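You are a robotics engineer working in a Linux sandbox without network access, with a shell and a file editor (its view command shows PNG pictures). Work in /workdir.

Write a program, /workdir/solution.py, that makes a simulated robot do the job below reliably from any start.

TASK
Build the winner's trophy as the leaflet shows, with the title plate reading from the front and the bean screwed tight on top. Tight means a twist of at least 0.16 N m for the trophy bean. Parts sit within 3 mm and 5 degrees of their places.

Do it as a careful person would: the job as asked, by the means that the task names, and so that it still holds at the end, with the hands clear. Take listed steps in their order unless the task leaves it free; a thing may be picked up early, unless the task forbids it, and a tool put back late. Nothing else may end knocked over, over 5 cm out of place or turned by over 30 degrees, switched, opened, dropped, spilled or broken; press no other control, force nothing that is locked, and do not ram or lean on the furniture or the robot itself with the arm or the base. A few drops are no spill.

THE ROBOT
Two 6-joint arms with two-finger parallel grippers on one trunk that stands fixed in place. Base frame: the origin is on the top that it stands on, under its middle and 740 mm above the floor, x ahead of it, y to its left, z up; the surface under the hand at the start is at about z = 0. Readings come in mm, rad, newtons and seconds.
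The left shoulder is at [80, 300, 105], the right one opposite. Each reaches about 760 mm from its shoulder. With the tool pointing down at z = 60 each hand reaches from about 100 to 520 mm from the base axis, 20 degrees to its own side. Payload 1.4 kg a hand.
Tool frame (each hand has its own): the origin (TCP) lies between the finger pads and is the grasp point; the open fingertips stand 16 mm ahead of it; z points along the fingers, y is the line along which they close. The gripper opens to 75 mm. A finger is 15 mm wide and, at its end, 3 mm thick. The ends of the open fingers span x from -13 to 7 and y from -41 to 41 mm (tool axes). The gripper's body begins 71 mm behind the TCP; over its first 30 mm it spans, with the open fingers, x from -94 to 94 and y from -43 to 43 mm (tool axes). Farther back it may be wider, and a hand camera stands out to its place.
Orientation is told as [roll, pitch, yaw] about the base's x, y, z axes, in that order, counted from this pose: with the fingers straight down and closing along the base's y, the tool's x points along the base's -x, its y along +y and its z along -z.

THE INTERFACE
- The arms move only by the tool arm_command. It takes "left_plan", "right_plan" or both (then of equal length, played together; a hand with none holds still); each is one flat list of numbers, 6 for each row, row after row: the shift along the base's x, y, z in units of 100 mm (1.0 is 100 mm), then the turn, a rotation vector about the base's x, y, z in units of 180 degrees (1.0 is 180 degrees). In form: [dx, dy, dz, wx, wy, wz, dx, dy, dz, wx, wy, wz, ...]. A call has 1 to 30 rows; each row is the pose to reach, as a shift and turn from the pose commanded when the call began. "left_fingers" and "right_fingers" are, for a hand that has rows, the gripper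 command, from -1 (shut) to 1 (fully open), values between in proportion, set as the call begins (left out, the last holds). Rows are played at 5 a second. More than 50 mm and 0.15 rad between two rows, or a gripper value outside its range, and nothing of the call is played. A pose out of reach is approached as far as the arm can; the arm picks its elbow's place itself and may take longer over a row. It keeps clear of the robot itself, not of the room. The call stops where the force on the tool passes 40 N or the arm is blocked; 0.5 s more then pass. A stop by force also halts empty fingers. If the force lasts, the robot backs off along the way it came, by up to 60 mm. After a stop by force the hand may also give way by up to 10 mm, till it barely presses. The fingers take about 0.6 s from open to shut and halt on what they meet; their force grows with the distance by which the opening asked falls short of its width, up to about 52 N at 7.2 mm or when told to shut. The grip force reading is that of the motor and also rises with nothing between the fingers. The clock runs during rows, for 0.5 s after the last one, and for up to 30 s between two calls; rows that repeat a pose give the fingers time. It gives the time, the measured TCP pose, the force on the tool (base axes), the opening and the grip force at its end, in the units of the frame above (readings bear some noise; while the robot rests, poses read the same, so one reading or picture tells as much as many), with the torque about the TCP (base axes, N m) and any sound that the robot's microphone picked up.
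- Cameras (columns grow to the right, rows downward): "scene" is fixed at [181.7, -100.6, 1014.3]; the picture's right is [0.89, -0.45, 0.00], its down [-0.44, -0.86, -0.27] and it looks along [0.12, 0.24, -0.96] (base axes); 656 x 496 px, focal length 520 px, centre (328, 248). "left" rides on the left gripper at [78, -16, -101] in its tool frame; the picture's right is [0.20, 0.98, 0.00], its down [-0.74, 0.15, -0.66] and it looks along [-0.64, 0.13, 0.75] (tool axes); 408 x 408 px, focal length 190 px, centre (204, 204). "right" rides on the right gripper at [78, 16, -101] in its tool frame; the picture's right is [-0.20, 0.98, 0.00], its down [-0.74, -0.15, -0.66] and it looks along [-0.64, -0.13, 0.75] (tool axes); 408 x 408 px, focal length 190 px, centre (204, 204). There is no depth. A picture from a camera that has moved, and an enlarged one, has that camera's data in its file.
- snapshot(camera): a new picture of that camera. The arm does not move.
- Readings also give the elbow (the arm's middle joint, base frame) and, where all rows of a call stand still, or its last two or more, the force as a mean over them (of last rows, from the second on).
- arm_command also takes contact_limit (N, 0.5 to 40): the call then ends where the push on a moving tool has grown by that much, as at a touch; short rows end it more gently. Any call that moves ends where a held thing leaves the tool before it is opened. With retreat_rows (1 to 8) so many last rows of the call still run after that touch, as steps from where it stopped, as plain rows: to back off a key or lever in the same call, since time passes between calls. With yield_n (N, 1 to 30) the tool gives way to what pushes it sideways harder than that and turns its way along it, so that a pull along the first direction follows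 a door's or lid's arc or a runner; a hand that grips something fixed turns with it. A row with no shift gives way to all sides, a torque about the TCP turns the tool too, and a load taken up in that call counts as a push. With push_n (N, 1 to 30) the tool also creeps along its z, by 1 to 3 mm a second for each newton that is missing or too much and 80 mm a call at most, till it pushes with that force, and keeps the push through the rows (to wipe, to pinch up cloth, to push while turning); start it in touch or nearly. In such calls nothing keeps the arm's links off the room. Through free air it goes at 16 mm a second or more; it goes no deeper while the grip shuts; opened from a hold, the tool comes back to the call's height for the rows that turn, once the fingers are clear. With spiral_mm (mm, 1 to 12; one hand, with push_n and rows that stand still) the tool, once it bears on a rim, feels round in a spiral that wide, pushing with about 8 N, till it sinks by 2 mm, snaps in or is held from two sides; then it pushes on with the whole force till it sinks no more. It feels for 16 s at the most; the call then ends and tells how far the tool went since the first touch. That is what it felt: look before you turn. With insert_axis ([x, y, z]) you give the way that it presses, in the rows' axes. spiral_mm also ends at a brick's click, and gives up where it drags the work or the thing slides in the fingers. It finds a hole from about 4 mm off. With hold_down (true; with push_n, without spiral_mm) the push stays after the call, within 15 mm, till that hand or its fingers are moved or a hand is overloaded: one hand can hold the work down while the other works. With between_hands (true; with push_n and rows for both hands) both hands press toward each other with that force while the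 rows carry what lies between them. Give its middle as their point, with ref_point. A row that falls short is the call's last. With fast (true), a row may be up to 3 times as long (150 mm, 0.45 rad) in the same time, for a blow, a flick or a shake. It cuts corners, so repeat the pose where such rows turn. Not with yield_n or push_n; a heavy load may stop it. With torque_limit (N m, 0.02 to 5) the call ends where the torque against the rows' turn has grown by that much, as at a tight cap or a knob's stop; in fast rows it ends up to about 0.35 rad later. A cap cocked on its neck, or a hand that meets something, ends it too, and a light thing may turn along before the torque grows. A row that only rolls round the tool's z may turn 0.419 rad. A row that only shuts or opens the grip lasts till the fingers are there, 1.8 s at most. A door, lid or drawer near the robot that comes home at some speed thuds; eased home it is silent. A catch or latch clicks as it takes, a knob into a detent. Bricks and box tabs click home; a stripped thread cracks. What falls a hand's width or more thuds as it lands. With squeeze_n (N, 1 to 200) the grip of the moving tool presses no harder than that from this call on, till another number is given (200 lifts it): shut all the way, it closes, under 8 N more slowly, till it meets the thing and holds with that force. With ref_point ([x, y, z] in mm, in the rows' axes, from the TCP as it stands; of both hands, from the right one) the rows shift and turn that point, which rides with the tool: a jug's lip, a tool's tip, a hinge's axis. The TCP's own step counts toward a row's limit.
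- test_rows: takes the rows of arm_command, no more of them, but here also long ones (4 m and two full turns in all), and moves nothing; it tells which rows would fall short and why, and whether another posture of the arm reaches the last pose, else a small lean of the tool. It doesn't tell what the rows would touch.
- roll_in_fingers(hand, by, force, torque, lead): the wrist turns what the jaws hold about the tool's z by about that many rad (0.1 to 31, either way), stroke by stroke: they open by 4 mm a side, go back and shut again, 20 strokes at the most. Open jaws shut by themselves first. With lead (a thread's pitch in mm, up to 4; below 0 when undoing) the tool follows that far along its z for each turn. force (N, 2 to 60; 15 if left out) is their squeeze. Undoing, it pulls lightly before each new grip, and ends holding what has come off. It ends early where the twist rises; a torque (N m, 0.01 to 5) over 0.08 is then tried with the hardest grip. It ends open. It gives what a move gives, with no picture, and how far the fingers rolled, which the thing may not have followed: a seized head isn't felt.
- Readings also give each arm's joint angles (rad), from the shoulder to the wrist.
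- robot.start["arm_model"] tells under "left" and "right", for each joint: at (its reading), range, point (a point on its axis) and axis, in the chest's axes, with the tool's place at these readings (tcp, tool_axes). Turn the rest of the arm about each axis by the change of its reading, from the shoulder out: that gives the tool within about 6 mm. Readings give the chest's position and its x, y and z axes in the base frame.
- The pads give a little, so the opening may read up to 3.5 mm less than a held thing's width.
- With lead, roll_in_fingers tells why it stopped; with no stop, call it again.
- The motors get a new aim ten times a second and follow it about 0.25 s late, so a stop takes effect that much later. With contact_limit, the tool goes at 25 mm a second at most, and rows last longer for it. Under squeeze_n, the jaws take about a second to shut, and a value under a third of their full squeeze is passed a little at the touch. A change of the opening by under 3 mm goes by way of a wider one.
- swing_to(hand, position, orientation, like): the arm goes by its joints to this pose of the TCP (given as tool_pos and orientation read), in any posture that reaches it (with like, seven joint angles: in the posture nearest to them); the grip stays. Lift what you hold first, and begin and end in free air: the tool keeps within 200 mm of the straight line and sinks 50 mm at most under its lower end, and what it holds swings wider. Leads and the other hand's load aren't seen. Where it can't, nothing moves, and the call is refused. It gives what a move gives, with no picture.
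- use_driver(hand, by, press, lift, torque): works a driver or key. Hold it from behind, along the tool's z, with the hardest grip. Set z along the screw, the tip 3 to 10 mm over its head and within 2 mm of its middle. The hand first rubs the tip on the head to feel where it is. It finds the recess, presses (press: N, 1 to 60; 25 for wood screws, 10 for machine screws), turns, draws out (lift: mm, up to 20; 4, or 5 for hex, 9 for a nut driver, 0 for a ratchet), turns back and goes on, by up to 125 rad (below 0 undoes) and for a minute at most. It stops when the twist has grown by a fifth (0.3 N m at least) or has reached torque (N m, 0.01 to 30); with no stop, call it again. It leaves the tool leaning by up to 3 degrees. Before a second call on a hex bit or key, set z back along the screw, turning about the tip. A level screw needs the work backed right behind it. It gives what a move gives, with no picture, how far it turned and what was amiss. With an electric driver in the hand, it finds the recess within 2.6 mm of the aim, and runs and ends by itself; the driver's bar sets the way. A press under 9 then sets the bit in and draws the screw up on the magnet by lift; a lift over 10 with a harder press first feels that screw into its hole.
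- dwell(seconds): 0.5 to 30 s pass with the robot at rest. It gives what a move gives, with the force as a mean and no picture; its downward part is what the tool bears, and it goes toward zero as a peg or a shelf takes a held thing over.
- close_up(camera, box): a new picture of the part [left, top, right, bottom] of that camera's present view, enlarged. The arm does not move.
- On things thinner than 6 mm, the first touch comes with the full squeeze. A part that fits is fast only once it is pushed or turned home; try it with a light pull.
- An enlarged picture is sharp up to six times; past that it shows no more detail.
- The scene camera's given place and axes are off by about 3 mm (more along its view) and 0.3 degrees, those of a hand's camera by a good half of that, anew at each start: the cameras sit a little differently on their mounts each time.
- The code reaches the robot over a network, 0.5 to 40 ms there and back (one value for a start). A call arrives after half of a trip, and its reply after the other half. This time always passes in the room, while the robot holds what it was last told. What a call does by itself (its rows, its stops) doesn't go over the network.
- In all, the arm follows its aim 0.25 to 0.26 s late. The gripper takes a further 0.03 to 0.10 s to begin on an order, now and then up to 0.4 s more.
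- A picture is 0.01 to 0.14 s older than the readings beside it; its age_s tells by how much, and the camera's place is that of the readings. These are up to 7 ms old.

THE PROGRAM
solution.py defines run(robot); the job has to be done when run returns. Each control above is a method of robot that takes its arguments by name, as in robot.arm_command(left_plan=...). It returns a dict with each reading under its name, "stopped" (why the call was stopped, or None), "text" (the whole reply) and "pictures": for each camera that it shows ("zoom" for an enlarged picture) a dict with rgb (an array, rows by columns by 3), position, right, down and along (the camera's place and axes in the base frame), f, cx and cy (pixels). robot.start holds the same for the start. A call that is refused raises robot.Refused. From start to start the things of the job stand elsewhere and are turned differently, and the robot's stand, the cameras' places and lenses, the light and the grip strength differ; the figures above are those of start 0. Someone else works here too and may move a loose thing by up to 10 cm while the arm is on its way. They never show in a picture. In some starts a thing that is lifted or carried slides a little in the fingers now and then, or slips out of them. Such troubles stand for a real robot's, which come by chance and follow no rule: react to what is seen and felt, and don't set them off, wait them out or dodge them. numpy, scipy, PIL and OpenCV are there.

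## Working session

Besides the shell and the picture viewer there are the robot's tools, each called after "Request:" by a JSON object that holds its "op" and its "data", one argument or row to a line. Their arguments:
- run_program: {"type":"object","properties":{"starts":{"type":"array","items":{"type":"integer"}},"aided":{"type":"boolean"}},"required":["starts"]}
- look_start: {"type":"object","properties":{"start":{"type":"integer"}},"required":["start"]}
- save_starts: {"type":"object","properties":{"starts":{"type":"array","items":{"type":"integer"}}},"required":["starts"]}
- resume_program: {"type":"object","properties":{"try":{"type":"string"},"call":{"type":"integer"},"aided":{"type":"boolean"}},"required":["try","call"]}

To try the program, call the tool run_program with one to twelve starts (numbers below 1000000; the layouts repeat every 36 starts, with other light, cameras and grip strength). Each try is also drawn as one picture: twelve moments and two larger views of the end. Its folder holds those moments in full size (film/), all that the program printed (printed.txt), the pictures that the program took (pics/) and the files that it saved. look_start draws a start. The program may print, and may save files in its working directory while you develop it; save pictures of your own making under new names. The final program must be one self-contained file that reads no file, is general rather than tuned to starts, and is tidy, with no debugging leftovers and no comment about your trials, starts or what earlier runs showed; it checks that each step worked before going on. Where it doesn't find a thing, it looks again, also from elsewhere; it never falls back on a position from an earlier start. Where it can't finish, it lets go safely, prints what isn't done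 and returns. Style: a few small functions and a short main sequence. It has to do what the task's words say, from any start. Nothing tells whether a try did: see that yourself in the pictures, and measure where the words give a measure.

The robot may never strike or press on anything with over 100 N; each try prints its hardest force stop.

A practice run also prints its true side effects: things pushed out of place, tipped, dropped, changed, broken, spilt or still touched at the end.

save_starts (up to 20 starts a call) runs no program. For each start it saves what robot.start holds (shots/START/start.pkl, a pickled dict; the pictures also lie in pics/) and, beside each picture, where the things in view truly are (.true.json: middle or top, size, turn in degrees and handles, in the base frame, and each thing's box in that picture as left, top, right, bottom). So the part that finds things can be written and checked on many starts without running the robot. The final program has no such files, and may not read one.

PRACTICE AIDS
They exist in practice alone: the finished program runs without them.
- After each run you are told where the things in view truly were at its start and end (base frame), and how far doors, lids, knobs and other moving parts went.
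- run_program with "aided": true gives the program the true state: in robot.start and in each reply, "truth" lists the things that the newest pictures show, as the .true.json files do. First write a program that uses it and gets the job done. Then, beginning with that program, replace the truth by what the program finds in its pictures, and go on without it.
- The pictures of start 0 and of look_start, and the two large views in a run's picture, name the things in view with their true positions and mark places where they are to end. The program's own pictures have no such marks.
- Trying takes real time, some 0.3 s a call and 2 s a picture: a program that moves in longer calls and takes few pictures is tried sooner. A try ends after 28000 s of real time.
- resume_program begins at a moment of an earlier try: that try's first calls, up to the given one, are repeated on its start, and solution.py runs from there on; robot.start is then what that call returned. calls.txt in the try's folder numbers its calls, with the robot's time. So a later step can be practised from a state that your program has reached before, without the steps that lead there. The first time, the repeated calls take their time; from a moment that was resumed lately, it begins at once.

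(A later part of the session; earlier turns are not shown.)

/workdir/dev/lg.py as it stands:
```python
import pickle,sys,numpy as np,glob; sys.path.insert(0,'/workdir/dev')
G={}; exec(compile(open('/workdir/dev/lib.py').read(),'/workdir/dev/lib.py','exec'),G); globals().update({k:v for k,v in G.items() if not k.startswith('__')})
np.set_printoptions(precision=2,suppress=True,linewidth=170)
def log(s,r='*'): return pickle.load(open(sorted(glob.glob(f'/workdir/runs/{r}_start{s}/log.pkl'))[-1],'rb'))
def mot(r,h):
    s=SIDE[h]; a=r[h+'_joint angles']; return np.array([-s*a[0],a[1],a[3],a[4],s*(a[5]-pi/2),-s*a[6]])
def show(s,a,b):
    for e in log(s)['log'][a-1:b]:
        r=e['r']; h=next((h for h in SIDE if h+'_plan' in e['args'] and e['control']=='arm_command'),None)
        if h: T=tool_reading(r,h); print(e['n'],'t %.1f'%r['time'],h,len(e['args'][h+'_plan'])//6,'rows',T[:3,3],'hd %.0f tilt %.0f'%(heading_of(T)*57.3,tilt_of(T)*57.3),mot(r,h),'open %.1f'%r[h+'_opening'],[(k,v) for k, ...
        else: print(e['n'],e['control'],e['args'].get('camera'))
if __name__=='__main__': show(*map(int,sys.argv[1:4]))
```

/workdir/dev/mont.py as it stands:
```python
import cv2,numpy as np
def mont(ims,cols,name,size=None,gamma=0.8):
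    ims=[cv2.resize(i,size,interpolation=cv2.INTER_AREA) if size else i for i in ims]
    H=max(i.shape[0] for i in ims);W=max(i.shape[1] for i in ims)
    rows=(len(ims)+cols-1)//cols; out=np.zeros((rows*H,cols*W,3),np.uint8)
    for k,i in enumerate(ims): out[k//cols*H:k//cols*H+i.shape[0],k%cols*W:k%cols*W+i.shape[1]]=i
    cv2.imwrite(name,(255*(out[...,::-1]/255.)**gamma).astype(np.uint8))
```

```bash
cd /workdir; cat src/j_steps.py src/k_job.py
```

```text
# ---------------------------------------------------------------- handling one part

SQUEEZE = 35
IN_FINGERS = spread((1.0, 0.3, 1.0), (0.6, 1.5, 0.6))


def grip_of(world, name):
    return inv(world.frame(name)) @ world.frame(world.parent(name))


def miss(world, name):
    """Where the part's base is, counted from the mouth of its place."""
    return carry(inv(over(world, name, MOUTH[name])), world.frame(name)[:3, 3])


def book_held(world, hand, name, held):
    """A held part can slide and pivot along the pads, and a round one can spin, but it cannot leave their plane."""
    spin = spread(0, (0, 0, 3 * (name != "plate")))
    world.found.add(name)
    world.put(name, hand, held, np.c_[adjoint(inv(held)) * IN_FINGERS, spin])


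def height_of(world, name):
    return MOUTH[name] + miss(world, name)[2]


def turn_in_place(world, name):
    return yaw_of(inv(world.frame("plinth")) @ world.frame(name))


def book_placed(world, name):
    height = np.clip(height_of(world, name), SEAT[name], SEAT[name] + 6 * (name == "bean"))
    place = inv(world.frame("plinth")) @ over(world, name, height, 0 if name == "plate" else turn_in_place(world, name))
    world.put(name, "plinth", place, spread((0.4, 0.5, 0.8), (1, 1, 0.3) if name == "plate" else (0.3, 0.3, 3)))


def holds(world, hand, name):
    width = GRIPS[name][0]
    return max(width - 6, 1.2) < world.opening[hand] < width + (11 if name == "bean" else 4)


def close_on(rig, hand, name, grip, squeeze=SQUEEZE):
    """Shuts the fingers, which centre the part between them."""
    world = rig.world
    off = inv(world.frame(hand)) @ world.frame(name) @ grip
    rig.fingers(hand, 0, squeeze)
    note('closed',name,'%.1f'%world.opening[hand],off[:3,3],turn_of(off)*57.3,force(rig,hand))
    if not holds(world, hand, name):
        raise Trouble(f"the fingers did not get the {name}")
    book_held(world, hand, name, pose(off[:3, 3] * (1, 0, 1), turn_of(off) * Y) @ inv(grip))


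def approach(rig, hand, tool, work):
    """Takes a hand to a pose. The other goes to rest first if it is in the way, or near where this one is to work."""
    world, other = rig.world, OTHER[hand]
    if least_room(Space(world, hand, 75, ignore=world.things(), load={}), [tool, *work]) > 15:
        with contextlib.suppress(NoWay):
            return rig.travel(hand, world.solve(hand, tool))
    go_to_rest(rig, other)
    rig.travel(hand, world.solve(hand, tool))


def watch(rig, hand, name, work=()):
    """Brings a hand to where its camera sees the mouth of a part's place, clear of the other hand and of its work."""
    world = rig.world
    point = over(world, name, MOUTH[name] - 5)[:3, 3]
    tilts = (30, 45, 15) if name == "plate" else (60, 45, 75, 30)
    others = [None] + [world.solve(OTHER[hand], tool, -0.2) for tool in work]
    if not visit_any(rig, hand, lookouts(world, hand, point, (260, 230, 300, 350), tilts, others)):
        go_to_rest(rig, hand)


def see_standing(rig, hand, name):
    """Checks through the hand's camera that a loose part is still where it was."""
    loose = rig.world.parent(name) or name
    if loose not in rig.measure(hand, loose, also={name} - {loose}, needed=0.5):
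        lose(rig.world, loose)
        raise Trouble(f"the {loose} is not where it was")


def open_for(rig, hand, name):
    """Opens the fingers for a part, at rest if they have no room for that here."""
    if Space(rig.world, hand, opening_for(name)).room(rig.world.joints[hand]) < 3:
        go_to_rest(rig, hand)
    rig.fingers(hand, opening_for(name))


def choose_grip(rig, name):
    """The best hand and grip of those that the robot itself allows."""
    while True:
        hand, grip = best_plan(rig.world, name)
        tool = rig.world.frame(name) @ grip
        rig.world.grasps.append((hand, tool))
        open_for(rig, hand, name)
        for resting in ((), (OTHER[hand], hand)):
            for arm in resting:
                go_to_rest(rig, arm)
            if rig.allows(hand, above(tool), above(tool, 25), raised(tool, -5)):
                return hand, grip
            note('refused',name,hand,tilt_of(grip)*57.3)
        rig.world.grasps.append((hand, tool))


def take(rig, hand, name, grip):
    world, over_top = rig.world, max(14, HEIGHT[name] - GRIPS[name][1] + 6)
    approach(rig, hand, above(world.frame(name) @ grip), [world.frame(name) @ grip])
    world.loosen(world.parent(name) or name, spread((1, 1, 0), (0, 0, 0.5)))
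    see_standing(rig, hand, name)
    for _ in range(3):
        rig.line(hand, above(world.frame(name) @ grip, over_top), step=15)
        see_standing(rig, hand, name)
        if norm((world.frame(hand) - world.frame(name) @ grip)[:2, 3]) < 4:
            break
    rig.line(hand, raised(world.frame(name) @ grip, 10), step=8)
    rig.line(hand, world.frame(name) @ grip, step=2.5, touching=True)
    close_on(rig, hand, name, grip)
    tool = world.frame(hand)
    rig.line(hand, above(tool, 25), step=8, touching=True)
    rig.line(hand, above(tool))


def stand_down(rig, hand, name):
    """Stands a held part on the table, at a spot from which it can be taken well."""
    world = rig.world
    place = good_spot(world, hand, name, grip_of(world, name))
    note('stand down',name,place[:3,3])
    approach(rig, hand, above(place @ grip_of(world, name)), [place @ grip_of(world, name)])
    world.loosen(name, world.give[name])
    rig.measure(hand, name)
    rig.line(hand, raised(place @ grip_of(world, name), 14), step=15)
    rig.line(hand, raised(place @ grip_of(world, name), -4), step=2.5, touching=True)
    frame = world.frame(name)
    world.put(name, None, pose(frame[:3, 3] * (1, 1, 0), yaw_of(frame) * Z), spread((4, 4, 0.1), (0.1, 0.1, 3)))
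    rig.fingers(hand, opening_for(name))
    rig.line(hand, above(world.frame(hand)), step=12)
    see_standing(rig, hand, name)


def look_at_mouth(rig, hand, name):
    """Both cameras measure the held part against the rod or the slot, allowing for more and more of a slide."""
    world = rig.world
    spot = (SLOT_X, 0, 60) if name == "plate" else (ROD_X, 0, ROD_TOP)
    radius = dict(plate=58, saucer=48, cup=55, lid=42, bean=50).get(name, 36)
    below = dict(lid=["cup"], bean=["lid"]).get(name, [])
    for slide in (0, 3, 8):
        world.loosen(name, slide * world.give[name])
        seen = {thing for camera in (OTHER[hand], hand)
                for thing in rig.measure(camera, "plinth", spot, radius + 2 * slide, below + [name], 0.5)}
        note('seen',seen,miss(rig.world,name),'sd',np.sqrt(np.diag(rig.world.doubt(name,'plinth',rig.world.frame(name)[:3,3]))),'in hand',rig.world.state[rig.world.slots[name]]*[1,1,1,57,57,57])
        if name in seen and len(seen) > 1:
            return
    if seen <= {name}:
        lose(world, "plinth")
        raise Trouble("the plinth is not where it was")
    raise Trouble(f"the {name} is not seen in the fingers")


def wiggle(name):
    """Shifts that work a caught part in: round the tip of the rod, or with less push along the slot."""
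    if name == "plate":
        return [(0, 0, 7), (0, 9, 7), (0, 9, 0), (0, 0, 7), (0, -9, 7), (0, -9, 0), (0, 0, 0)]
    return [min(t, 6, 2 * (4 * pi - t)) * np.array([np.cos(t), np.sin(t), 0]) for t in np.linspace(0, 4 * pi, 24)]


def enter(rig, hand, name, heading, work):
    """Brings a held part over its place and starts it onto the rod or into the slot."""
    world = rig.world
    depth = min(MOUTH[name] - SEAT[name], 14)
    deep = -0.8 * depth if name == "plate" else -0.7 * depth

    def at(height, shift=(0, 0, 0)):
        return pose(shift) @ holding(world, name, grip_of(world, name), MOUTH[name] + height, heading)

    approach(rig, hand, at(22), work)
    watch(rig, OTHER[hand], name, work)
    world.loosen("plinth", spread((0.4, 0.4, 0), (0, 0, 0.2)))
    world.loosen(name, world.give[name])
    look_at_mouth(rig, hand, name)
    for _ in range(5):
        rig.line(hand, at(18), touching=True)
        rig.line(hand, at(5), step=2.5)
        look_at_mouth(rig, hand, name)
        if norm(miss(world, name)[:2]) > 2.8:
            continue
        rig.line(hand, at(-4), step=1.5, touching=True)
        note('at -4',miss(world,name),force(rig,hand))
        if norm(miss(world, name)[:2]) > 2.8:
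            continue
        rig.line(hand, at(-depth - 4), step=2.5, touching=True)
        note('pushed',miss(world,name),force(rig,hand))
        if name == "bean":
            return
        if miss(world, name)[2] > deep:
            rig.line(hand, *[at(-depth - 4, shift) for shift in wiggle(name)], touching=True, step=4)
            note('wiggled',miss(world,name),force(rig,hand))
        world.loosen(name, world.give[name])
        look_at_mouth(rig, hand, name)
        if miss(world, name)[2] < deep and norm(miss(world, name)[:2]) < 3:
            return
    raise Trouble(f"the {name} does not go into its place")


def lower(rig, hand, name, heading, way):
    """Follows the rod down; where the palm would meet its tip, the hand pivots on a light grip."""
    world = rig.world
    for (height, _), (next_height, _) in zip(way, way[1:]):
        if height == next_height:
            rig.line(hand, holding(world, name, grip_of(world, name), height, heading), step=10)
            note('before pivot',miss(world,name),force(rig,hand))
            rig.fingers(hand, 0, 6)
            grip = grip_of(world, name)
            tilts = [*np.linspace(tilt_of(grip), STEEP + 1.8 / HEIGHT[name], 6)[1:], STEEP]
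            rig.line(hand, *[holding(world, name, leaned(name, grip, t), height, heading) for t in tilts], touching=True)
            book_held(world, hand, name, inv(world.frame(hand)) @ over(world, name, height_of(world, name), turn_in_place(world, name)))
            note('pivoted',miss(world,name),force(rig,hand),world.opening[hand],TRUTH.get(name))
    grip = grip_of(world, name)
    rig.line(hand, holding(world, name, grip, way[-1][0] + 10, heading), step=10, touching=True)
    note('low',miss(world,name)+(0,0,MOUTH[name]-SEAT[name]),force(rig,hand))
    rig.line(hand, holding(world, name, grip, way[-1][0] - 2, heading), step=3, touching=True)
    note('seat',miss(world,name)+(0,0,MOUTH[name]-SEAT[name]),force(rig,hand))


def open_round(rig, hand, name):
    """Stops pushing and opens the fingers round a part that is in its place."""
    book_placed(rig.world, name)
    rig.play(hand, [rig.world.joints[hand]], touching=True)
    rig.fingers(hand, GRIPS[name][0] + (28 if name == "bean" else 12))


def draw_back(rig, hand):
    rig.line(hand, standoff(rig.world, hand, rig.world.frame(hand), (60, 45, 30)), step=12)


def twist(rig, hand, name, angle, pace=0.115, sink=0.0, **options):
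    """Turns a held part about the rod, by so many rad a row. Tells whether a torque limit ended the turn."""
    world = rig.world
    height, yaw, grip = height_of(world, name) - sink, turn_in_place(world, name), grip_of(world, name)
    turns = np.linspace(0, angle, int(abs(angle) / pace) + 2)[1:]
    return rig.line(hand, *[over(world, name, height, yaw + turn) @ grip for turn in turns], touching=True, **options)


def swing_round(rig, hand, heading, tilt):
    """Takes the open fingers round the bean to another heading."""
    world = rig.world
    tool, line = inv(world.frame("plinth")) @ world.frame(hand), over(world, "bean", height_of(world, "bean"))
    angle = wrap(heading_of(tool) - heading)
    turns = np.linspace(angle, 0, int(abs(angle) / 0.115) + 2)[1:]
    rig.line(hand, *[line @ grip_on("bean", heading + turn, tilt) for turn in turns])


def reach_for(rig, hand, name, heading, tilt, work):
    """Brings the open fingers round a part on the rod, with the other hand looking on."""
    world = rig.world
    tool = over(world, name, height_of(world, name)) @ grip_on(name, heading, tilt)
    work = [over(world, name, SEAT[name]) @ grip_on(name, turned, tilt) for turned in work]
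    work += [standoff(world, hand, end) for end in (tool, work[-1])]
    open_for(rig, hand, name)
    approach(rig, hand, standoff(world, hand, tool), work)
    watch(rig, OTHER[hand], name, work)
    for camera in (OTHER[hand], hand):
        rig.measure(camera, name, also=["plinth"])
    rig.line(hand, over(world, name, height_of(world, name)) @ grip_on(name, heading, tilt), step=8)


def put_in_place(rig, hand, name, grip):
    """Takes a held part down the rod or into the slot, and lets it go there. The bean gets its first turn."""
    world = rig.world
    _, heading, way = best_way_down(world, hand, name, grip)
    if not way:
        raise Trouble(f"the {hand} hand cannot bring the {name} to its place")
    note('=====',name,hand,'tilt %.0f'%(tilt_of(grip)*57.3),'ends',way[-1][0]-SEAT[name],'heading %.0f'%(heading*57.3))
    work = [holding(world, name, held, height, heading) for height, held in way[::3] + way[-1:]]
    if name == "bean":
        stroke = wrap(swing_range(world, hand, name, tilt_of(grip))[0] + 0.06 - heading)
        work += [holding(world, name, grip, SEAT[name], heading + share * stroke) for share in (1, 0.75, 0.25, 0.5)]
    enter(rig, hand, name, heading, work + [standoff(world, hand, work[-1])])
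    if name == "bean":
        twist(rig, hand, name, stroke, 0.06, 8)
    elif name != "plate":
        lower(rig, hand, name, heading, way)
    open_round(rig, hand, name)
    if name == "bean":
        swing_round(rig, hand, heading + stroke / 2, tilt_of(grip))
    draw_back(rig, hand)


# ---------------------------------------------------------------- the job

TIGHT = 0.3  # N m: more than is asked, for the joints' friction blurs the reading, but too little to turn the plinth


def fetch_and_place(rig, name):
    """Gets a part onto the trophy; by way of another spot, if no good grip is to be had where it stands."""
    world = rig.world
    for relays in (2, 1, 0):
        search(rig, ["plinth", "rest" if world.parent(name) == "rest" else name])
        hand = world.parent(name)
        if hand in SIDE:
            grip = grip_of(world, name)
        else:
            hand, grip = choose_grip(rig, name)
            take(rig, hand, name, grip)
        if not relays or name == "plate" or best_way_down(world, hand, name, grip)[0] < best_hand(world, name)[0] + 20 + 10 * (name == "cup"):
            return put_in_place(rig, hand, name, grip)
        stand_down(rig, hand, name)


def inspect(rig, name):
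    """Measures a part in its place, from more and more sides till it has been seen well. Tells whether it was."""
    world = rig.world
    world.loosen(name, spread((0.3, 2, 2), (2, 1, 0)) if name == "plate" else spread((0, 0, 1.5), (0, 0, 4)))
    point = carry(world.frame(name), HEIGHT[name] / 2 * Z)
    below = [part for part in ORDER if SEAT[part] < SEAT[name]][-1:]
    for hand in viewpoints(rig, point):
        eye = (inv(world.frame(name)) @ world.frame(hand + " camera"))[:3, 3]
        if name == "plate" and abs(eye[0]) < 0.3 * norm(eye):  # seen edge on, it tells nothing
            continue
        world.loosen("plinth", spread((0.2, 0.2, 0), (0, 0, 0.1)))
        seen = rig.measure(hand, "plinth", carry(inv(world.frame("plinth")), point), 60, below + [name], 0.55)
        note('inspect',name,hand,seen,miss(world,name)+(0,0,MOUTH[name]-SEAT[name]),brief(name))
        if name in seen:
            return True
    return False


def check_seat(rig, name):
    """Makes sure that a part is in its place. One that is not counts as loose again."""
    world = rig.world
    if not inspect(rig, name):
        lose(world, name)
        raise Trouble(f"the {name} is not seen in its place")
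    if name == "plate" and height_of(world, name) > SEAT[name] + 2.2:
        world.put(name, None, world.frame(name), spread(2, 1))
        raise Trouble("the plate sits askew")


def turn_needed(rig):
    """Finds the cup's handle, from more and more sides till it is beyond doubt. Tells how far it has yet to turn."""
    world, votes = rig.world, np.zeros(360)
    point = carry(world.frame("cup"), HEIGHT["cup"] / 2 * Z)
    for hand in viewpoints(rig, point):
        view = rig.view(hand, point, 62)
        if view and max(fit(view, name) for name in ("saucer", "cup")) >= 0.6:
            votes += handle_votes(view)
            note('handle',hand,votes.argmax()-360,'lead %.1f'%(votes.max()-np.roll(votes, -votes.argmax())[4:-3].max()),brief('cup'))
        if votes.max() > np.roll(votes, -votes.argmax())[4:-3].max() + 7:
            yaw = radians(votes.argmax())
            world.put("cup", "plinth", pose((ROD_X, 0, SEAT["cup"]), yaw * Z), spread((0.4, 0.5, 0.8), 0.3))
            return wrap(FINAL_YAW["cup"] - yaw)
    raise Trouble("the cup's handle is not seen clearly")


def turn_cup(rig):
    """Turns the cup on the rod, stroke by stroke, till its handle points to the right."""
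    world = rig.world
    for _ in range(8):
        angle = turn_needed(rig)
        if abs(angle) < radians(2):
            return
        hand, tilt, heading, turn = best_stroke(world, angle)
        note('turn cup',hand,angle*57.3,heading*57.3,turn*57.3)
        reach_for(rig, hand, "cup", heading, tilt, heading + turn * np.linspace(0, 1, 4))
        close_on(rig, hand, "cup", grip_on("cup", heading - turn_in_place(world, "cup"), tilt))
        twist(rig, hand, "cup", turn, 0.06)
        open_round(rig, hand, "cup")
        draw_back(rig, hand)
    raise Trouble("the cup's handle does not stay to the right")


def screw_tight(rig):
    """Runs the bean down with a light grip till it meets resistance, then gives it a short stroke with a hard one."""
    world, tilt = rig.world, radians(45)
    hand = max(SIDE, key=lambda hand: np.ptp(swing_range(world, hand, "bean", tilt)))
    low, high = swing_range(world, hand, "bean", tilt)
    reach_for(rig, hand, "bean", (low + high) / 2, tilt, np.linspace(low, high, 5))
    hard, turns = False, 0.0
    while turns < 6:
        swing_round(rig, hand, high, tilt)
        close_on(rig, hand, "bean", grip_on("bean", high - turn_in_place(world, "bean"), tilt), 200 if hard else 20)
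        if hard:
            stopped = twist(rig, hand, "bean", -0.45, 0.02, torque_limit=TIGHT)
        else:
            stopped = twist(rig, hand, "bean", low - high, torque_limit=0.2)
            turns += (high - low) / (2 * pi)
        note('stroke',hard,stopped,'turned %.0f'%(wrap(high-heading_of(inv(world.frame('plinth'))@world.frame(hand)))*57.3),force(rig,hand),rig.reply[hand+'_moment'],brief('bean'),brief('cup'),brief('plinth'))
        open_round(rig, hand, "bean")
        if hard and stopped:
            swing_round(rig, hand, (low + high) / 2, tilt)
            return draw_back(rig, hand)
        hard = stopped or turns > 4.5 and not hard
    raise Trouble("the bean does not get tight")


def finish_off(rig):
    """Tightens the bean, and turns the cup back if that has dragged it along."""
    world = rig.world
    for _ in range(3):
        screw_tight(rig)
        world.loosen("bean", spread((0, 0, 4), (0, 0, 10)))
        check_seat(rig, "bean")
        if height_of(world, "bean") > SEAT["bean"] + 4:
            raise Trouble("the bean jams before it is down")
        if abs(turn_needed(rig)) < radians(4):
            return
        turn_cup(rig)
    screw_tight(rig)


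def get_clear(rig, hand):
    """After trouble: notes what became of the part in a hand, and takes the hand out into free air."""
    world = rig.world
    for name in world.things(hand):
        rig.fingers(hand, 0, SQUEEZE)
        off = miss(world, name)
        if norm(off[:2]) < 5 and off[2] < dict(plate=-6, bean=-3).get(name, -12):
            open_round(rig, hand, name)
        elif not holds(world, hand, name):
            (book_placed if norm(off[:2]) < 12 else lose)(world, name)
    tool = world.frame(hand)
    at_rod = norm((tool - over(world, "bean", 0))[:2, 3]) < 45 if "plinth" in world.tree else False
    if world.things(hand):
        rig.line(hand, raised(tool, 40 if at_rod or tool[2, 3] < 90 else 0), step=8, touching=True)
    elif at_rod or tool[2, 3] < 90:
        rig.fingers(hand, min(world.opening[hand] + 30, 75))
        rig.line(hand, standoff(world, hand, tool, (60, 45, 30)) if at_rod else above(tool), step=10)


def let_go(rig, hand):
    for name in rig.world.things(hand):
        stand_down(rig, hand, name)


def retreat(rig, *also):
    """Takes both hands clear and to rest, as far as that can be done."""
    for move in (get_clear, get_clear, *also, go_to_rest, go_to_rest):
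        for hand in SIDE:
            try:
                move(rig, hand)
            except Trouble as trouble:
                print(f"While drawing back: {trouble}")


def build_in(rig, name):
    """One step of the leaflet, checked, and taken up again after trouble."""
    world = rig.world
    for _ in range(7):
        try:
            if world.parent(name) != "plinth":
                fetch_and_place(rig, name)
            check_seat(rig, name)
            if name == "cup":
                turn_cup(rig)
            if name == "bean":
                finish_off(rig)
            return
        except NotFound:
            raise
        except Trouble as trouble:
            print(f"Trouble with the {name}: {trouble}")
            note('TROUBLE',name,trouble,brief(name))
            retreat(rig)
    raise Trouble(f"the {name} was tried too often")


def run(robot):
    rig, steps = Rig(robot), ["plate", *ORDER, "bean"]
    try:
        survey(rig)
        while steps:
            build_in(rig, steps[0])
            steps.pop(0)
        print("The trophy is built and the bean is tight.")
    except Trouble as trouble:
        print(f"Not done: {', '.join(steps)} ({trouble})")
    retreat(rig, let_go)
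```

```bash
cd /workdir; cat src/e_outlines.py; cat dev/fall1.py dev/drops.py dev/build.sh dev/full.py dev/hooks.py
```

```text
# ---------------------------------------------------------------- fitting outlines

CHANNELS = np.array([[1 / 3, 1.0, -0.6], [1 / 3, 0, 1.2], [1 / 3, -1.0, -0.6]], np.float32)


class View:
    """One picture, good for as long as its camera has not moved."""

    def __init__(self, world, camera, picture):
        self.world, self.camera, self.rgb = world, camera + " camera", picture["rgb"]
        self.focal, self.centre = picture["f"], np.array([picture["cx"], picture["cy"]])
        self.size = np.array(self.rgb.shape[1::-1])
        self.colour = self.rgb.astype(np.float32) @ CHANNELS

    def project(self, points):
        """Pixels and depths of points in the base frame."""
        local = carry(inv(self.world.frame(self.camera)), points)
        return local[..., :2] / np.maximum(local[..., 2:], 1) * self.focal + self.centre, local[..., 2]

    def ground(self, pixels, height=0.0):
        """Where the sight lines through these pixels come down to that height."""
        frame = self.world.frame(self.camera)
        rays = np.c_[(pixels - self.centre) / self.focal, np.ones(len(pixels))] @ frame[:3, :3].T
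        return frame[:3, 3] + rays * (height - frame[2, 3]) / np.minimum(rays[:, 2:], -0.01)

    def within(self, pixels, border=3):
        return ((pixels > border) & (pixels < self.size - border)).all(-1)

    def slopes(self, points):
        """How the pixels change with the points: n x 2 x 3."""
        pixels, depth = self.project(points)
        axes = self.world.frame(self.camera)[:3, :3].T
        return (self.focal * axes[:2] - (pixels - self.centre)[..., None] * axes[2]) / depth[:, None, None]


def hidden(eye, points, bodies, margin):
    """Which points some body hides from the eye."""
    result = np.zeros(len(points), bool)
    rays = (points - eye) / norm(points - eye, axis=1, keepdims=True)
    for solid, frame in bodies:
        middle = carry(frame, solid.middle) - eye
        near = (norm(np.cross(rays, middle), axis=1) < solid.radius + abs(margin)) & ~result
        if near.any() and solid.heights(carry(inv(frame), eye)).max() > margin:
            result[near] = solid.blocks(carry(inv(frame), eye), carry(inv(frame), points[near]), margin)
    return result


def border(view, points, step):
    """Points along the picture's outline of a convex shape, with their outward normals."""
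    pixels, depth = view.project(points)
    if depth.min() < 10 or np.abs(pixels).max() > 2e4:
        return np.zeros((0, 3)), np.zeros((0, 2))
    a = cv2.convexHull(pixels.astype(np.float32), returnPoints=False).ravel()
    b = np.roll(a, -1)
    sides = pixels[b] - pixels[a]
    ends = np.r_[0, np.cumsum(norm(sides, axis=1))]
    marks = np.arange(step / 2, ends[-1], step)
    side = np.searchsorted(ends, marks) - 1
    length = np.diff(ends)[side, None]
    share = (marks - ends[side])[:, None] / length
    keep = view.within(pixels[a[side]] + share * sides[side])
    near, far = (1 - share) / depth[a[side], None], share / depth[b[side], None]
    spots = (near * points[a[side]] + far * points[b[side]]) / (near + far)
    return spots[keep], (sides[side, ::-1] * (1, -1) / length)[keep]


def outline(view, name, step=5):
    """The visible edges of a thing: points in its own frame, and their normals in the picture."""
    world = view.world
    frame, eye = world.frame(name), world.frame(view.camera)[:3, 3]
    own, found = world.bodies([name]), []
    shapes = [(solid.points, [body for body in own if body[0] is not solid], 0.4) for solid, _ in own]
    for points, rest, margin in shapes + [(rim, own, -0.3) for rim in RIMS.get(name, [])]:
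        spots, normals = border(view, carry(frame, points), step)
        found.append(np.c_[spots, normals][~hidden(eye, spots, rest, margin)])
    found = np.vstack(found)
    if name == "fingertips":
        found = found[carry(inv(frame), found[:, :3])[:, 2] > -3]
    else:
        found = found[~hidden(eye, found[:, :3], world.bodies(n for n in world.things() if n != name), 0.7)]
        found = found[~hidden(eye, found[:, :3], world.arm_bodies("left") + world.arm_bodies("right"), 1.2)]
    return carry(inv(frame), found[:, :3]), found[:, 3:]


def on_edge(view, pixels, normals, scale):
    """From 0 to 1: how clearly the picture has an edge across each normal, at a scale of so many pixels."""
    blurred = cv2.GaussianBlur(view.colour, (0, 0), 0.6 + 0.7 * scale)
    weight = scale / (blurred[..., :1] + 25) / 8
    a, b = (cv2.remap(cv2.Sobel(blurred, -1, *order) * weight, np.float32(pixels - 0.5), None, cv2.INTER_LINEAR)
            for order in ((1, 0), (0, 1)))
    nu, nv = np.float32(normals[..., :1]), np.float32(normals[..., 1:])
    edge = np.maximum(norm(a * nu + b * nv, axis=2) - norm(b * nu - a * nv, axis=2), 0) * view.within(pixels)
    return edge / (edge + 0.04)


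def handle_votes(view):
    """For each whole degree by which the cup may be turned on the plinth, how well its handle shows there."""
    world = view.world
    frame, eye = pose(world.frame("cup")[:3, 3], turn_of(world.frame("plinth"))), world.frame(view.camera)[:3, 3]
    lines = np.array([carry(frame @ pose(turn=radians(degrees) * Z), LOOP) for degrees in range(360)])
    out = np.cross(np.gradient(lines, axis=1), lines - eye)
    out *= 2.8 / norm(out, axis=2, keepdims=True)
    points = np.hstack([lines + out, lines - out])
    pixels, depth = view.project(points)
    normals = pixels - np.roll(pixels, len(LOOP), axis=1)
    screens = world.bodies(name for name in ("cup", "saucer", "lid") if name in world.tree)
    screens = screens[:1] + screens[2:] + world.arm_bodies("left") + world.arm_bodies("right")
    shown = view.within(pixels) & ~hidden(eye, points.reshape(-1, 3), screens, 0).reshape(depth.shape)
    edges = on_edge(view, pixels, normals / norm(normals, axis=2, keepdims=True), 0.27 * view.focal / depth.mean())
    return ((edges - 0.3) * shown).sum(1)


def best_shift(view, pixels, normals, doubt):
    """The shift in the picture, within its doubt, that lays the outline on the strongest edges."""
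    reach = np.minimum(3.5 * np.sqrt(np.diag(doubt)) + 4, 150)
    stride = max(1.0, reach.max() / 30)
    shifts = np.stack(np.meshgrid(*[np.arange(-r, r, stride) for r in reach]), -1).reshape(-1, 2)
    few = slice(None, None, len(pixels) // 150 + 1)
    far = np.einsum("ni,ij,nj->n", shifts, inv(doubt + 4 * np.eye(2)), shifts)
    return shifts[np.argmax(on_edge(view, pixels[few] + shifts[:, None], normals[few], stride).mean(1) - 0.006 * far)]


def nearest_edges(view, pixels, normals, width):
    """For each outline point the offset of the likeliest edge along its normal, and that edge's strength."""
    offsets = np.arange(-3 * width - 2, 3 * width + 2.1, 0.5)
    line = pixels[:, None] + offsets[:, None] * normals[:, None] - 0.5
    profile = sum(cv2.remap(view.colour, (line + k * normals[:, None, ::-1] * (1, -1)).astype(np.float32), None,
                            cv2.INTER_LINEAR, borderMode=cv2.BORDER_REPLICATE) for k in range(-2, 3)) / 5
    slope = norm(gaussian_filter1d(profile, 2.2, axis=1, order=1, mode="nearest"), axis=2)
    slope *= 2 / (profile[..., 0].mean(1, keepdims=True) + 25)
    before, here, after = slope[:, :-2], slope[:, 1:-1], slope[:, 2:]
    strength = here ** 2 / (here ** 2 + 0.025 ** 2) * ((here >= before) & (here > after))
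    choice = (strength * here ** 0.3 * np.exp(-offsets[1:-1] ** 2 / (2 * width ** 2))).argmax(1)
    before, here, after, strength = (a[np.arange(len(pixels)), choice] for a in (before, here, after, strength))
    return offsets[choice + 1] + np.clip((before - after) / (before - 2 * here + after - 1e-9), -1, 1) / 4, strength


def agreement(normals, good):
    """The share of an outline that lies on edges, in the direction in which it is worst."""
    weights = (normals @ np.linalg.eigh(normals.T @ normals)[1]) ** 2
    return ((good @ weights + 4 * good.mean()) / (weights.sum(0) + 4)).min()


def pixel_rows(view, points, normals, middle):
    """How far outline points move along their normals for a small shift and turn about the middle."""
    pull = np.einsum("ni,nij->nj", normals, view.slopes(points))
    return np.c_[pull, np.cross(points - middle, pull)]


def fit(view, name, needed=0.6):
    """Lays a thing's outline on the picture and, if it sits well, lets the filter learn from that.

    Gives the share of the outline that lies on edges, or 0 if too little of it is in sight.
    """
    world = view.world
    spots, normals = outline(view, name)
    if len(spots) < 12:
        return 0.0
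    points = carry(world.frame(name), spots)
    middle = points.mean(0)
    slope, ray = view.slopes(middle[None])[0], middle - world.frame(view.camera)[:3, 3]
    per_mm = norm(slope[0])
    doubt = slope @ world.doubt(name, view.camera, middle) @ slope.T + per_mm ** 2 * np.eye(2)
    shift = best_shift(view, view.project(points)[0], normals, 2 * doubt)
    warp = pixel_rows(view, points, normals, middle)
    warp -= normals @ np.linalg.lstsq(normals, warp)[0]
    # Each picture has errors of its own, most of all in the distance that it tells by size.
    by_size = hypot(0.25, 0.08 * per_mm) / (np.std(warp[:, :3] @ ray) + 1)
    noise = np.r_[spread(hypot(0.15, 0.3 / per_mm), 0.2), by_size]
    world.renew("picture", noise)
    prior, finest, width = world.state.copy(), 1.5 * max(1, per_mm / 4), 0
    for count in itertools.count():
        if count % 3 == 1:
            spots, normals = outline(view, name)
            if len(spots) < 12:
                world.state = prior
                return 0.0
        motion = adjoint(pose(-middle)) @ (world.jacobian(name) - world.jacobian(view.camera))
        if count == 0:
            doubt = np.sqrt(((warp @ motion @ world.cov) * (warp @ motion)).sum(1).max())
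            width = np.clip(3 * doubt, 3 * finest, 10 * finest)
        own = world.slots["picture"]
        motion[:, own] = np.c_[np.eye(6), np.r_[ray, 0, 0, 0]]
        points = carry(world.frame(name), spots)
        rows = pixel_rows(view, points, normals, middle)
        lead = shift * (count == 0) + normals * (rows @ motion[:, own] @ world.state[own])[:, None]
        offset, strength = nearest_edges(view, view.project(points)[0] + lead, normals, width)
        weight = strength / (1 + (offset / (0.8 * width)) ** 2) ** 2
        weight *= min(1, 20 / (weight.sum() + 1e-9)) / (0.35 * min(width, 3 * finest)) ** 2
        miss = offset + normals @ shift * (count == 0) + rows @ (motion @ (world.state - prior))
        evidence = motion, rows.T @ (rows * weight[:, None]), rows.T @ (weight * miss)
        world.state = prior + world.gain(*evidence[:2], trust=0.15) @ evidence[2]
        if width == finest:
            break
        width = max(0.85 * width, finest)
    world.state, share = prior, agreement(normals, (np.abs(offset) < 0.8 * width) & (strength > 0.4))
    if share >= needed:
        world.loosen("picture", 8 * (1 - share) * noise)
        world.learn(name, view.camera, *evidence)
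    return share


exec(open('/workdir/dev/fall0.py').read().split("if __name__=='__main__'")[0])
import time
from layouts import layout
start=pickle.load(open('/workdir/shots/0/start.pkl','rb')); NOTE=[]
G['note']=lambda *a: NOTE.append(a[1])
def view_of(o):
    w=World(start); w.read(o['r'])
    for n,(par,F) in o['tree'].items():
        if n in SOLIDS or 'camera' in n:
            if n in GRIPS and par is None and n!=o['name'] and norm(F[:2,3]-o['truth'].get(n,{'centre':[9e3,0]})['centre'][:2])>25: continue
            w.put(n,None,F,spread(0,0) if 'camera' in n else spread((2,2,1),(.2,.2,1))); w.found.add(n)
    w.loosen(o['cam']+' camera',spread(1.5,.2))
    lose(w,o['name'])
    return View(w,o['cam'],dict(o['pic'],rgb=cv2.imread(o['file'])[...,::-1].copy()))
if __name__=='__main__':
  good=tot=0
  for o in D:
    t=o['truth'][o['name']]; name=o['name']
    if not eval(sys.argv[1]): continue
    v=view_of(o); w=v.world; t0=time.time(); P=np.array(t['centre'],float); P=P+(P-w.frame(v.camera)[:3,3])*0
    r=recognise(v,P); F=w.frame(name); mid=carry(F,(0,0,HEIGHT[name]/2))
    tilt=acos(np.clip(F[2,2],-1,1))*57.3; tt=t['tilt']
    if name in('column','stem','collar') and tt>170: tt=0
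    ok=r==name and abs(tilt-tt)<20 and norm(mid-t['centre'])<(18 if name=='cup' else 12)
    tot+=1; good+=ok
    print('%-5s'%('ok' if ok else 'WRONG' if r==name else '-'),o['run'],o['n'],o['cam'][0],name,'t%d z%d'%(t['tilt'],t['centre'][2]),'->',r,'t%.0f e%.0f'%(tilt,norm(mid-t['centre'])) if r==name else '','%.0fs'%(time.time()-t0),NOTE[-1][:110],flush=True)
  print(good,tot)
def drops(robot):
    rig=Rig(robot); w=rig.world; survey(rig); ch=np.random.default_rng(int(abs(robot.start['left_tool_pos'][2])*1000))
    for name in ['plate',*ORDER,'bean']:
        try:
            search(rig,['plinth','rest' if name=='plate' else name])
            hand,grip=choose_grip(rig,name); take(rig,hand,name,grip)
            _,heading,way=best_way_down(w,hand,name,grip)
            tool=holding(w,name,grip_of(w,name),MOUTH[name]+22,heading); mode=ch.choice(['hover','mid'])
            if mode=='hover': approach(rig,hand,pose((*ch.normal(0,3,2),0))@tool,[])
            else:
                go_to_rest(rig,OTHER[hand]); sp=Space(w,hand,floor=50); r=sp.route(w.joints[hand],w.solve(hand,tool),20); st=[j for a,b in zip(r,r[1:]) for j in in_steps(hand,a,b)]
                rig.play(hand,st[:max(1,int(len(st)*ch.uniform(.3,.95)))])
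            at=w.frame(name)
            try: rig.fingers(hand,min(75,w.opening[hand]+10))
            except Trouble: pass
            rig.call('dwell',seconds=3); lose(w,name)
            for h in SIDE: go_to_rest(rig,h)
            TRUTH.pop(name,None); rig.view('scene'); t=TRUTH.get(name)
            if t:
                P=np.array(t['centre'],float); rig.view('scene',P,70); note('SHOT',name,'scene',t)
                for k in range(2):
                    cam,post=closer_look(w,P*(1,1,0),k)
                    if post is not None and visit(rig,cam,post):
                        rig.measure(cam,'plinth'); rig.view(cam); rig.view(cam,P,70); note('SHOT',name,cam,TRUTH.get(name))
                        go_to_rest(rig,cam)
            note('DROP',name,mode,'from',np.round(at[:3,3]),'tilt %.0f'%(acos(min(1,at[2,2]))*57.3),'->',brief(name),'rel plinth',t and np.round(carry(inv(w.frame('plinth')),t['centre'])))
        except Trouble as e:
            note('TROUBLE',name,e); retreat(rig)
run=guarded(drops)
#!/bin/bash
# usage: build.sh [extra dev files]; writes lib.py (sources only) and solution.py
cd /workdir; cat src/[a-z]_*.py > dev/lib.py; cat dev/lib.py "$@" > solution.py
_build_in=build_in; _survey=survey
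def errs(w):
    out=[]
    for n,t in TRUTH.items():
        if n in w.found and not w.parent(n) and n in TINTS:
            yaw=radians(t['yaw']+(90 if n in('plinth','plate','rest','leaflet') else 0)); F=pose([*t['centre'][:2],0],yaw*Z); F=F@pose(-10*X) if n=='cup' else F
            out.append('%s(%.0f%s)'%(n,norm((w.frame(n)-F)[:2,3]),'/%.0f'%(wrap(yaw_of(w.frame(n))-yaw)*57.3) if n in FIRST_YAWS else ''))
    return ' '.join(out)
def survey(rig):
    _survey(rig); note('SURVEYED',errs(rig.world),'wall %.0f'%(time.time()-T0)); save_state(rig,'survey')
def build_in(rig,name):
    _build_in(rig,name); note('DONE',name,'wall %.0f'%(time.time()-T0)); save_state(rig,name)
_look_round=look_round
def look_round(rig,camera):
    r=_look_round(rig,camera); note('ROUND',camera,sorted(r),'| hunches',{k:np.round(v[1][:2]).tolist() for k,v in rig.world.hunches.items() if k not in rig.world.found},'|',errs(rig.world)); return r
T0=time.time()
run=guarded(run)
# ======== development hooks
import pickle, time, traceback
np.set_printoptions(precision=2,suppress=True,linewidth=170)
LOG=[]; NOTES=open('notes.txt','w'); SHOTS=[]; TRUTH={}; NCALL=[0]
def note(*a): print('[%d]'%NCALL[0],*a,file=NOTES,flush=True)
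_call=Rig.call
def call(self,control,**k):
    r=_call(self,control,**k); NCALL[0]+=1
    for t in r.get('truth') or []: TRUTH[t['name'].split()[-1]]=t
    e={a:b for a,b in r.items() if a not in('pictures','text')}; e['pics']={c:{a:b for a,b in p.items() if a!='rgb'} for c,p in (r.get('pictures') or {}).items()}
    LOG.append(dict(n=NCALL[0],control=control,args=k,r=e,tree={n:(v[0],self.world.frame(n)) for n,v in self.world.tree.items()} if e['pics'] else None,hands={h:self.world.frame(h) for h in SIDE}))
    if r.get('stopped'): note('STOPPED',r['stopped'])
    for a in r:
        if 'reach' in a or 'sound' in a or 'heard' in a or 'clear' in a: note('!!',a,r[a])
    return r
Rig.call=call
_fit=fit
def fit(view,name,needed=0.6):
    w=view.world; mid=lambda: carry(w.frame(name),(0,0,HEIGHT.get(name,20)/2)); rel=lambda: carry(inv(w.frame(view.camera)),mid())
    a=rel(); s=_fit(view,name,needed); b=rel()
    if s and needed<=1:
        ray=a/norm(a); d=b-a; LOG[-1].setdefault('fits',[]).append((name,s,s>=needed)); LOG[-1]['after']={n:(v[0],w.frame(n)) for n,v in w.tree.items()}
        note('   fit',view.camera[:-7],name,'share %.2f side %.1f depth %.1f (d %.0f f %.0f)'%(s,norm(d-ray*(d@ray)),d@ray,norm(a),view.focal))
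        if not hasattr(view,'im'): view.im=view.rgb.copy(); SHOTS.append((NCALL[0],view.im))
        sp,_=outline(view,name,9)
        for p in view.project(carry(w.frame(name),sp))[0]: cv2.circle(view.im,(int(p[0]*16-8),int(p[1]*16-8)),16,(0,255,0) if s>=needed else (255,0,0),-1,cv2.LINE_AA,4)
    return s
def put_truth(w,T,sp=spread((4,4,.1),(.1,.1,3))):
    for n,t in T.items():
        yaw=radians(t['yaw']+(90 if n in('plinth','plate','rest','leaflet') else 0)); F=pose([*t['centre'][:2],8 if n=='plate' else 0],yaw*Z)
        w.put(n,None,F@pose(-10*X) if n=='cup' else F,sp); w.found.add(n)
    if 'rest' in T: w.put('plate','rest',pose(8*Z),spread((.3,.7,.2),(.1,1,.2)))
def finish(robot):
    st={a:b for a,b in robot.start.items() if a!='pictures'}; st['pictures']=robot.start['pictures']
    pickle.dump(dict(start=st,log=LOG,shots=[(n,cv2.imencode('.jpg',im[...,::-1],[1,88])[1]) for n,im in SHOTS]),open('log.pkl','wb'))
DEBUG=True
def brief(n): t=TRUTH.get(n); return t and '<%s %s y%.0f t%.0f>'%(n,' '.join('%.0f'%c for c in t['centre']),t['yaw'],t['tilt'])
def force(rig,h): return np.array(rig.reply.get(h+'_mean force',rig.reply[h+'_contact_force']))
STATES={}
def save_state(rig,tag):
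    rig.play('left',[rig.drives['left'].aim],touching=True)
    d=dict(world=rig.world.__dict__,drives={h:d.__dict__ for h,d in rig.drives.items()},n=NCALL[0],truth=dict(TRUTH),lenses={k:dict(rgb=np.zeros((*v.size[::-1],3),np.uint8),f=v.focal,cx=v.centre[0],cy=v.centre[1]) for k,v in rig.lenses.items()},extra={k:v for k,v in rig.__dict__.items() if k not in('robot','reply','world','drives','lenses')})
    import zlib; open('state_%s_%d.pkl'%(tag,NCALL[0]),'wb').write(zlib.compress(pickle.dumps(d))); note('SAVED',tag,rig.reply['time'])
def load_state(robot):
    import zlib,base64; d=pickle.loads(zlib.decompress(base64.b64decode(STATE))); rig=Rig.__new__(Rig); rig.robot,rig.reply=robot,robot.start
    rig.world=World.__new__(World); rig.world.__dict__.update(d['world']); rig.drives={}
    for h,v in d['drives'].items(): rig.drives[h]=Drive.__new__(Drive); rig.drives[h].__dict__.update(v)
    rig.lenses={k:View(rig.world,k,p) for k,p in d['lenses'].items()}; NCALL[0]=d['n']; TRUTH.update(d['truth']); rig.__dict__.update(d['extra'])
    note('RESUMED',robot.start['time'],[np.abs(World(dict(robot.start,pictures={c:dict(position=[0,0,0],right=X,down=Y,along=Z) for c in('left','right','scene')})).motors[h]-rig.world.motors[h]).max() for h in SIDE]); return rig
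def guarded(body):
    def run(robot):
        for t in robot.start.get('truth') or []: TRUTH[t['name'].split()[-1]]=t
        try: body(robot)
        except Exception: traceback.print_exc(limit=-4)
        finally: finish(robot)
    return run
```

```bash
cd /workdir; cat dev/sub.py; cat dev/fall0.py | head -30; cat dev/dry.py | head -80; cat dev/dryall.sh
```

```text
def sub(p,*pairs):
    s=open(p).read()
    for a,b in zip(pairs[::2],pairs[1::2]):
        assert s.count(a)==1,(p,a,s.count(a)); s=s.replace(a,b)
    open(p,'w').write(s)
exec(open('/workdir/dev/lg.py').read().split('if __name__')[0])
from mont import mont
D=pickle.load(open('/workdir/tmp/fall.pkl','rb'))
if __name__=='__main__':
  ims=[]
  for o in D:
    t=o['truth'][o['name']]
    if o['cam']!='scene' and eval(sys.argv[1]):
        im=cv2.imread(o['file'])[...,::-1].copy(); im=cv2.resize(im,(240,240),interpolation=cv2.INTER_AREA)
        cv2.putText(im,'%s %d %s t%d z%d'%(o['run'],o['n'],o['name'],t['tilt'],t['centre'][2]),(2,14),0,.5,(255,255,0),1); ims.append(im)
  print(len(ims)); mont(ims[:36],6,'/workdir/tmp/a.png',gamma=.7)
"""kinematic dry run of solution.py's steps: python dev/dry.py N [N ...]"""
import sys,pickle,time,os,glob,traceback; sys.path.insert(0,'/workdir/dev')
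import numpy as np
from layouts import layout
np.set_printoptions(precision=2,suppress=True,linewidth=170)
G={}; exec(compile(open('/workdir/dev/lib.py').read(),'/workdir/dev/lib.py','exec'),G); globals().update({k:v for k,v in G.items() if not k.startswith('__')})
VERB=os.environ.get('V'); EV=[]
G.update(note=lambda *a: print(*a) if VERB else None,force=lambda *a:0,TRUTH={},brief=lambda n:'',print=lambda *a: EV.append('P:'+str(a[0])),DEBUG=False)
def fit(view,name,needed=.6):
    return .9 if len(outline(view,name)[0])>=12 else 0.
G['fit']=fit
G['handle_votes']=lambda v: 10.*(np.arange(360)==round(G['turn_in_place'](v.world,'cup')*57.296)%360)
class Dry:
    class Refused(Exception): pass
    def __init__(s,n):
        s.start=pickle.load(open(f'/workdir/shots/{n}/start.pkl','rb')); s.r={k:v for k,v in s.start.items() if k!='pictures'}; s.t=0; s.pics=0; s.turn=0; s.calls=0; s.worst=(99,)
    def arm_command(s,**k):
        h='left' if 'left_plan' in k else 'right'; rig=s.rig; w=rig.world; rows=np.reshape(k[h+'_plan'],(-1,6)); assert len(rows)<=30; s.t+=len(rows)*.2+.5; s.calls+=1
        old=s.r[h+'_joint angles']; q=rig.drives[h].aim+rig.drives[h].lead*BACKLASH; d=SIDE[h]; s.r[h+'_joint angles']=[-d*q[0],q[1],0,q[2],q[3],d*q[4]+pi/2,-d*q[5]]
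        if h+'_fingers' in k:
            o=(k[h+'_fingers']+1)*37.5
            if o==0:
                n=min((n for n in GRIPS if n in w.tree),key=lambda n:norm(carry(w.frame(n),(0,0,GRIPS[n][1]+8))-w.frame(h)[:3,3])); o=GRIPS[n][0]-1
            s.r[h+'_opening']=o
        s.r['stopped']=None
        if 'torque_limit' in k:
            s.turn+=1
            if s.turn>1: s.r['stopped']='torque'; s.r[h+'_joint angles']=old
        return dict(s.r)
    def test_rows(s,**k): return {}
    def snapshot(s,camera): s.pics+=1; return dict(pictures={camera:s.start['pictures'][camera]})
    def close_up(s,camera,box):
        p=s.start['pictures'][camera]; k=p['rgb'].shape[1]/(box[2]-box[0]); s.pics+=1
        return dict(pictures={'zoom':dict(p,f=p['f']*k,cx=(p['cx']-box[0])*k,cy=(p['cy']-box[1])*k)})
def put_truth(w,T,sp=spread((1,1,.1),(.1,.1,1))):
    for n,t in T.items():
        yaw=radians(t['yaw']+(90 if n in('plinth','plate','rest','leaflet') else 0)); F=pose([*t['centre'][:2],8 if n=='plate' else 0],yaw*Z)
        w.put(n,None,F@pose(-10*X) if n=='cup' else F,sp); w.found.add(n)
    if 'rest' in T: w.put('plate','rest',pose(8*Z),spread((.3,.7,.2),(.1,1,.2)))
CUR=['']
def logged(fn,text):
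    f=G[fn]
    def g(*a,**k):
        t=text(*a,**k)
        if t: EV.append(t)
        return f(*a,**k)
    G[fn]=g
logged('stand_down',lambda rig,h,n:'relay:'+n); logged('best_stroke',lambda w,a:'cupturn%.0f'%(a*57.3))
logged('lower',lambda rig,h,n,yaw,way:way[-1][0]-SEAT[n]>12 and 'high:%s/%.0f'%(n,way[-1][0]-SEAT[n]))
_p=Rig.play
def play(s,hand,way,*a,**k):
    w=s.world
    if not k.get('touching') and not a and sys._getframe(1).f_code.co_name=='travel':
        sp=Space(w,hand,floor=0); m=min(sp.room(j) for x,y in zip([w.joints[hand],*way],way) for j in in_steps(hand,x,y))
        if m<6:
            j=min((j for x,y in zip([w.joints[hand],*way],way) for j in in_steps(hand,x,y)),key=sp.room); fr=w.links(hand,j); hb=hand_bodies(hand,fr[6],sp.opening); L=link_bodies(fr)
            c={n:clearance(hb+L[1:],w.bodies([n])) for n in w.things() if w.parent(n)!=hand}; c['self']=clearance(hb,L[:2])-7; c['other']=clearance(hb+L[1:],sp.other)-14
            EV.append('tight:%s/%.0f(%s,%s,start %.0f end %.0f)'%(CUR[0],m,min(c,key=c.get),sys._getframe(2).f_code.co_name,sp.room(w.joints[hand]),sp.room(way[-1])))
    return _p(s,hand,way,*a,**k)
Rig.play=play
def setup(n):
    r=Dry(n); rig=r.rig=Rig(r); w=rig.world; put_truth(w,layout(n))
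    w.found.add('leaflet')
    for h in SIDE: rise(rig,h)
    return r,rig
if __name__=='__main__':
  for n in map(int,sys.argv[1:]):
    t0=time.time(); EV.clear(); r,rig=setup(n); w=rig.world
    for name in ['plate']+ORDER+['bean']:
        CUR[0]=name
        try:
            if name not in w.tree: raise Trouble('unknown')
            build_in(rig,name)
        except Exception as e:
            tb=traceback.extract_tb(e.__traceback__); EV.append('FAIL:%s:%s@%s'%(name,e,'>'.join(f.name for f in tb[1:5])))
            if VERB: traceback.print_exc()
            w.put(name,'plinth',inv(w.frame('plinth'))@over(w,name,SEAT[name],FINAL_YAW.get(name,0)),spread(1,1))
            for h in SIDE: rig.play(h,[rest_posture(h)])
    print(n,'sim %.0fs calls %d pics %d cpu %.0fs'%(r.t,r.calls,r.pics,time.time()-t0),' '.join(dict.fromkeys(EV)),flush=True)
#!/bin/bash
cd /workdir; export OMP_NUM_THREADS=1; cat src/[a-z]_*.py > dev/lib.py
timeout 1200 python dev/dry.py $(seq 0 2 35) > tmp/d0.txt 2>&1 & timeout 1200 python dev/dry.py $(seq 1 2 35) > tmp/d1.txt 2>&1; wait; cat tmp/d0.txt tmp/d1.txt | sort -n
```

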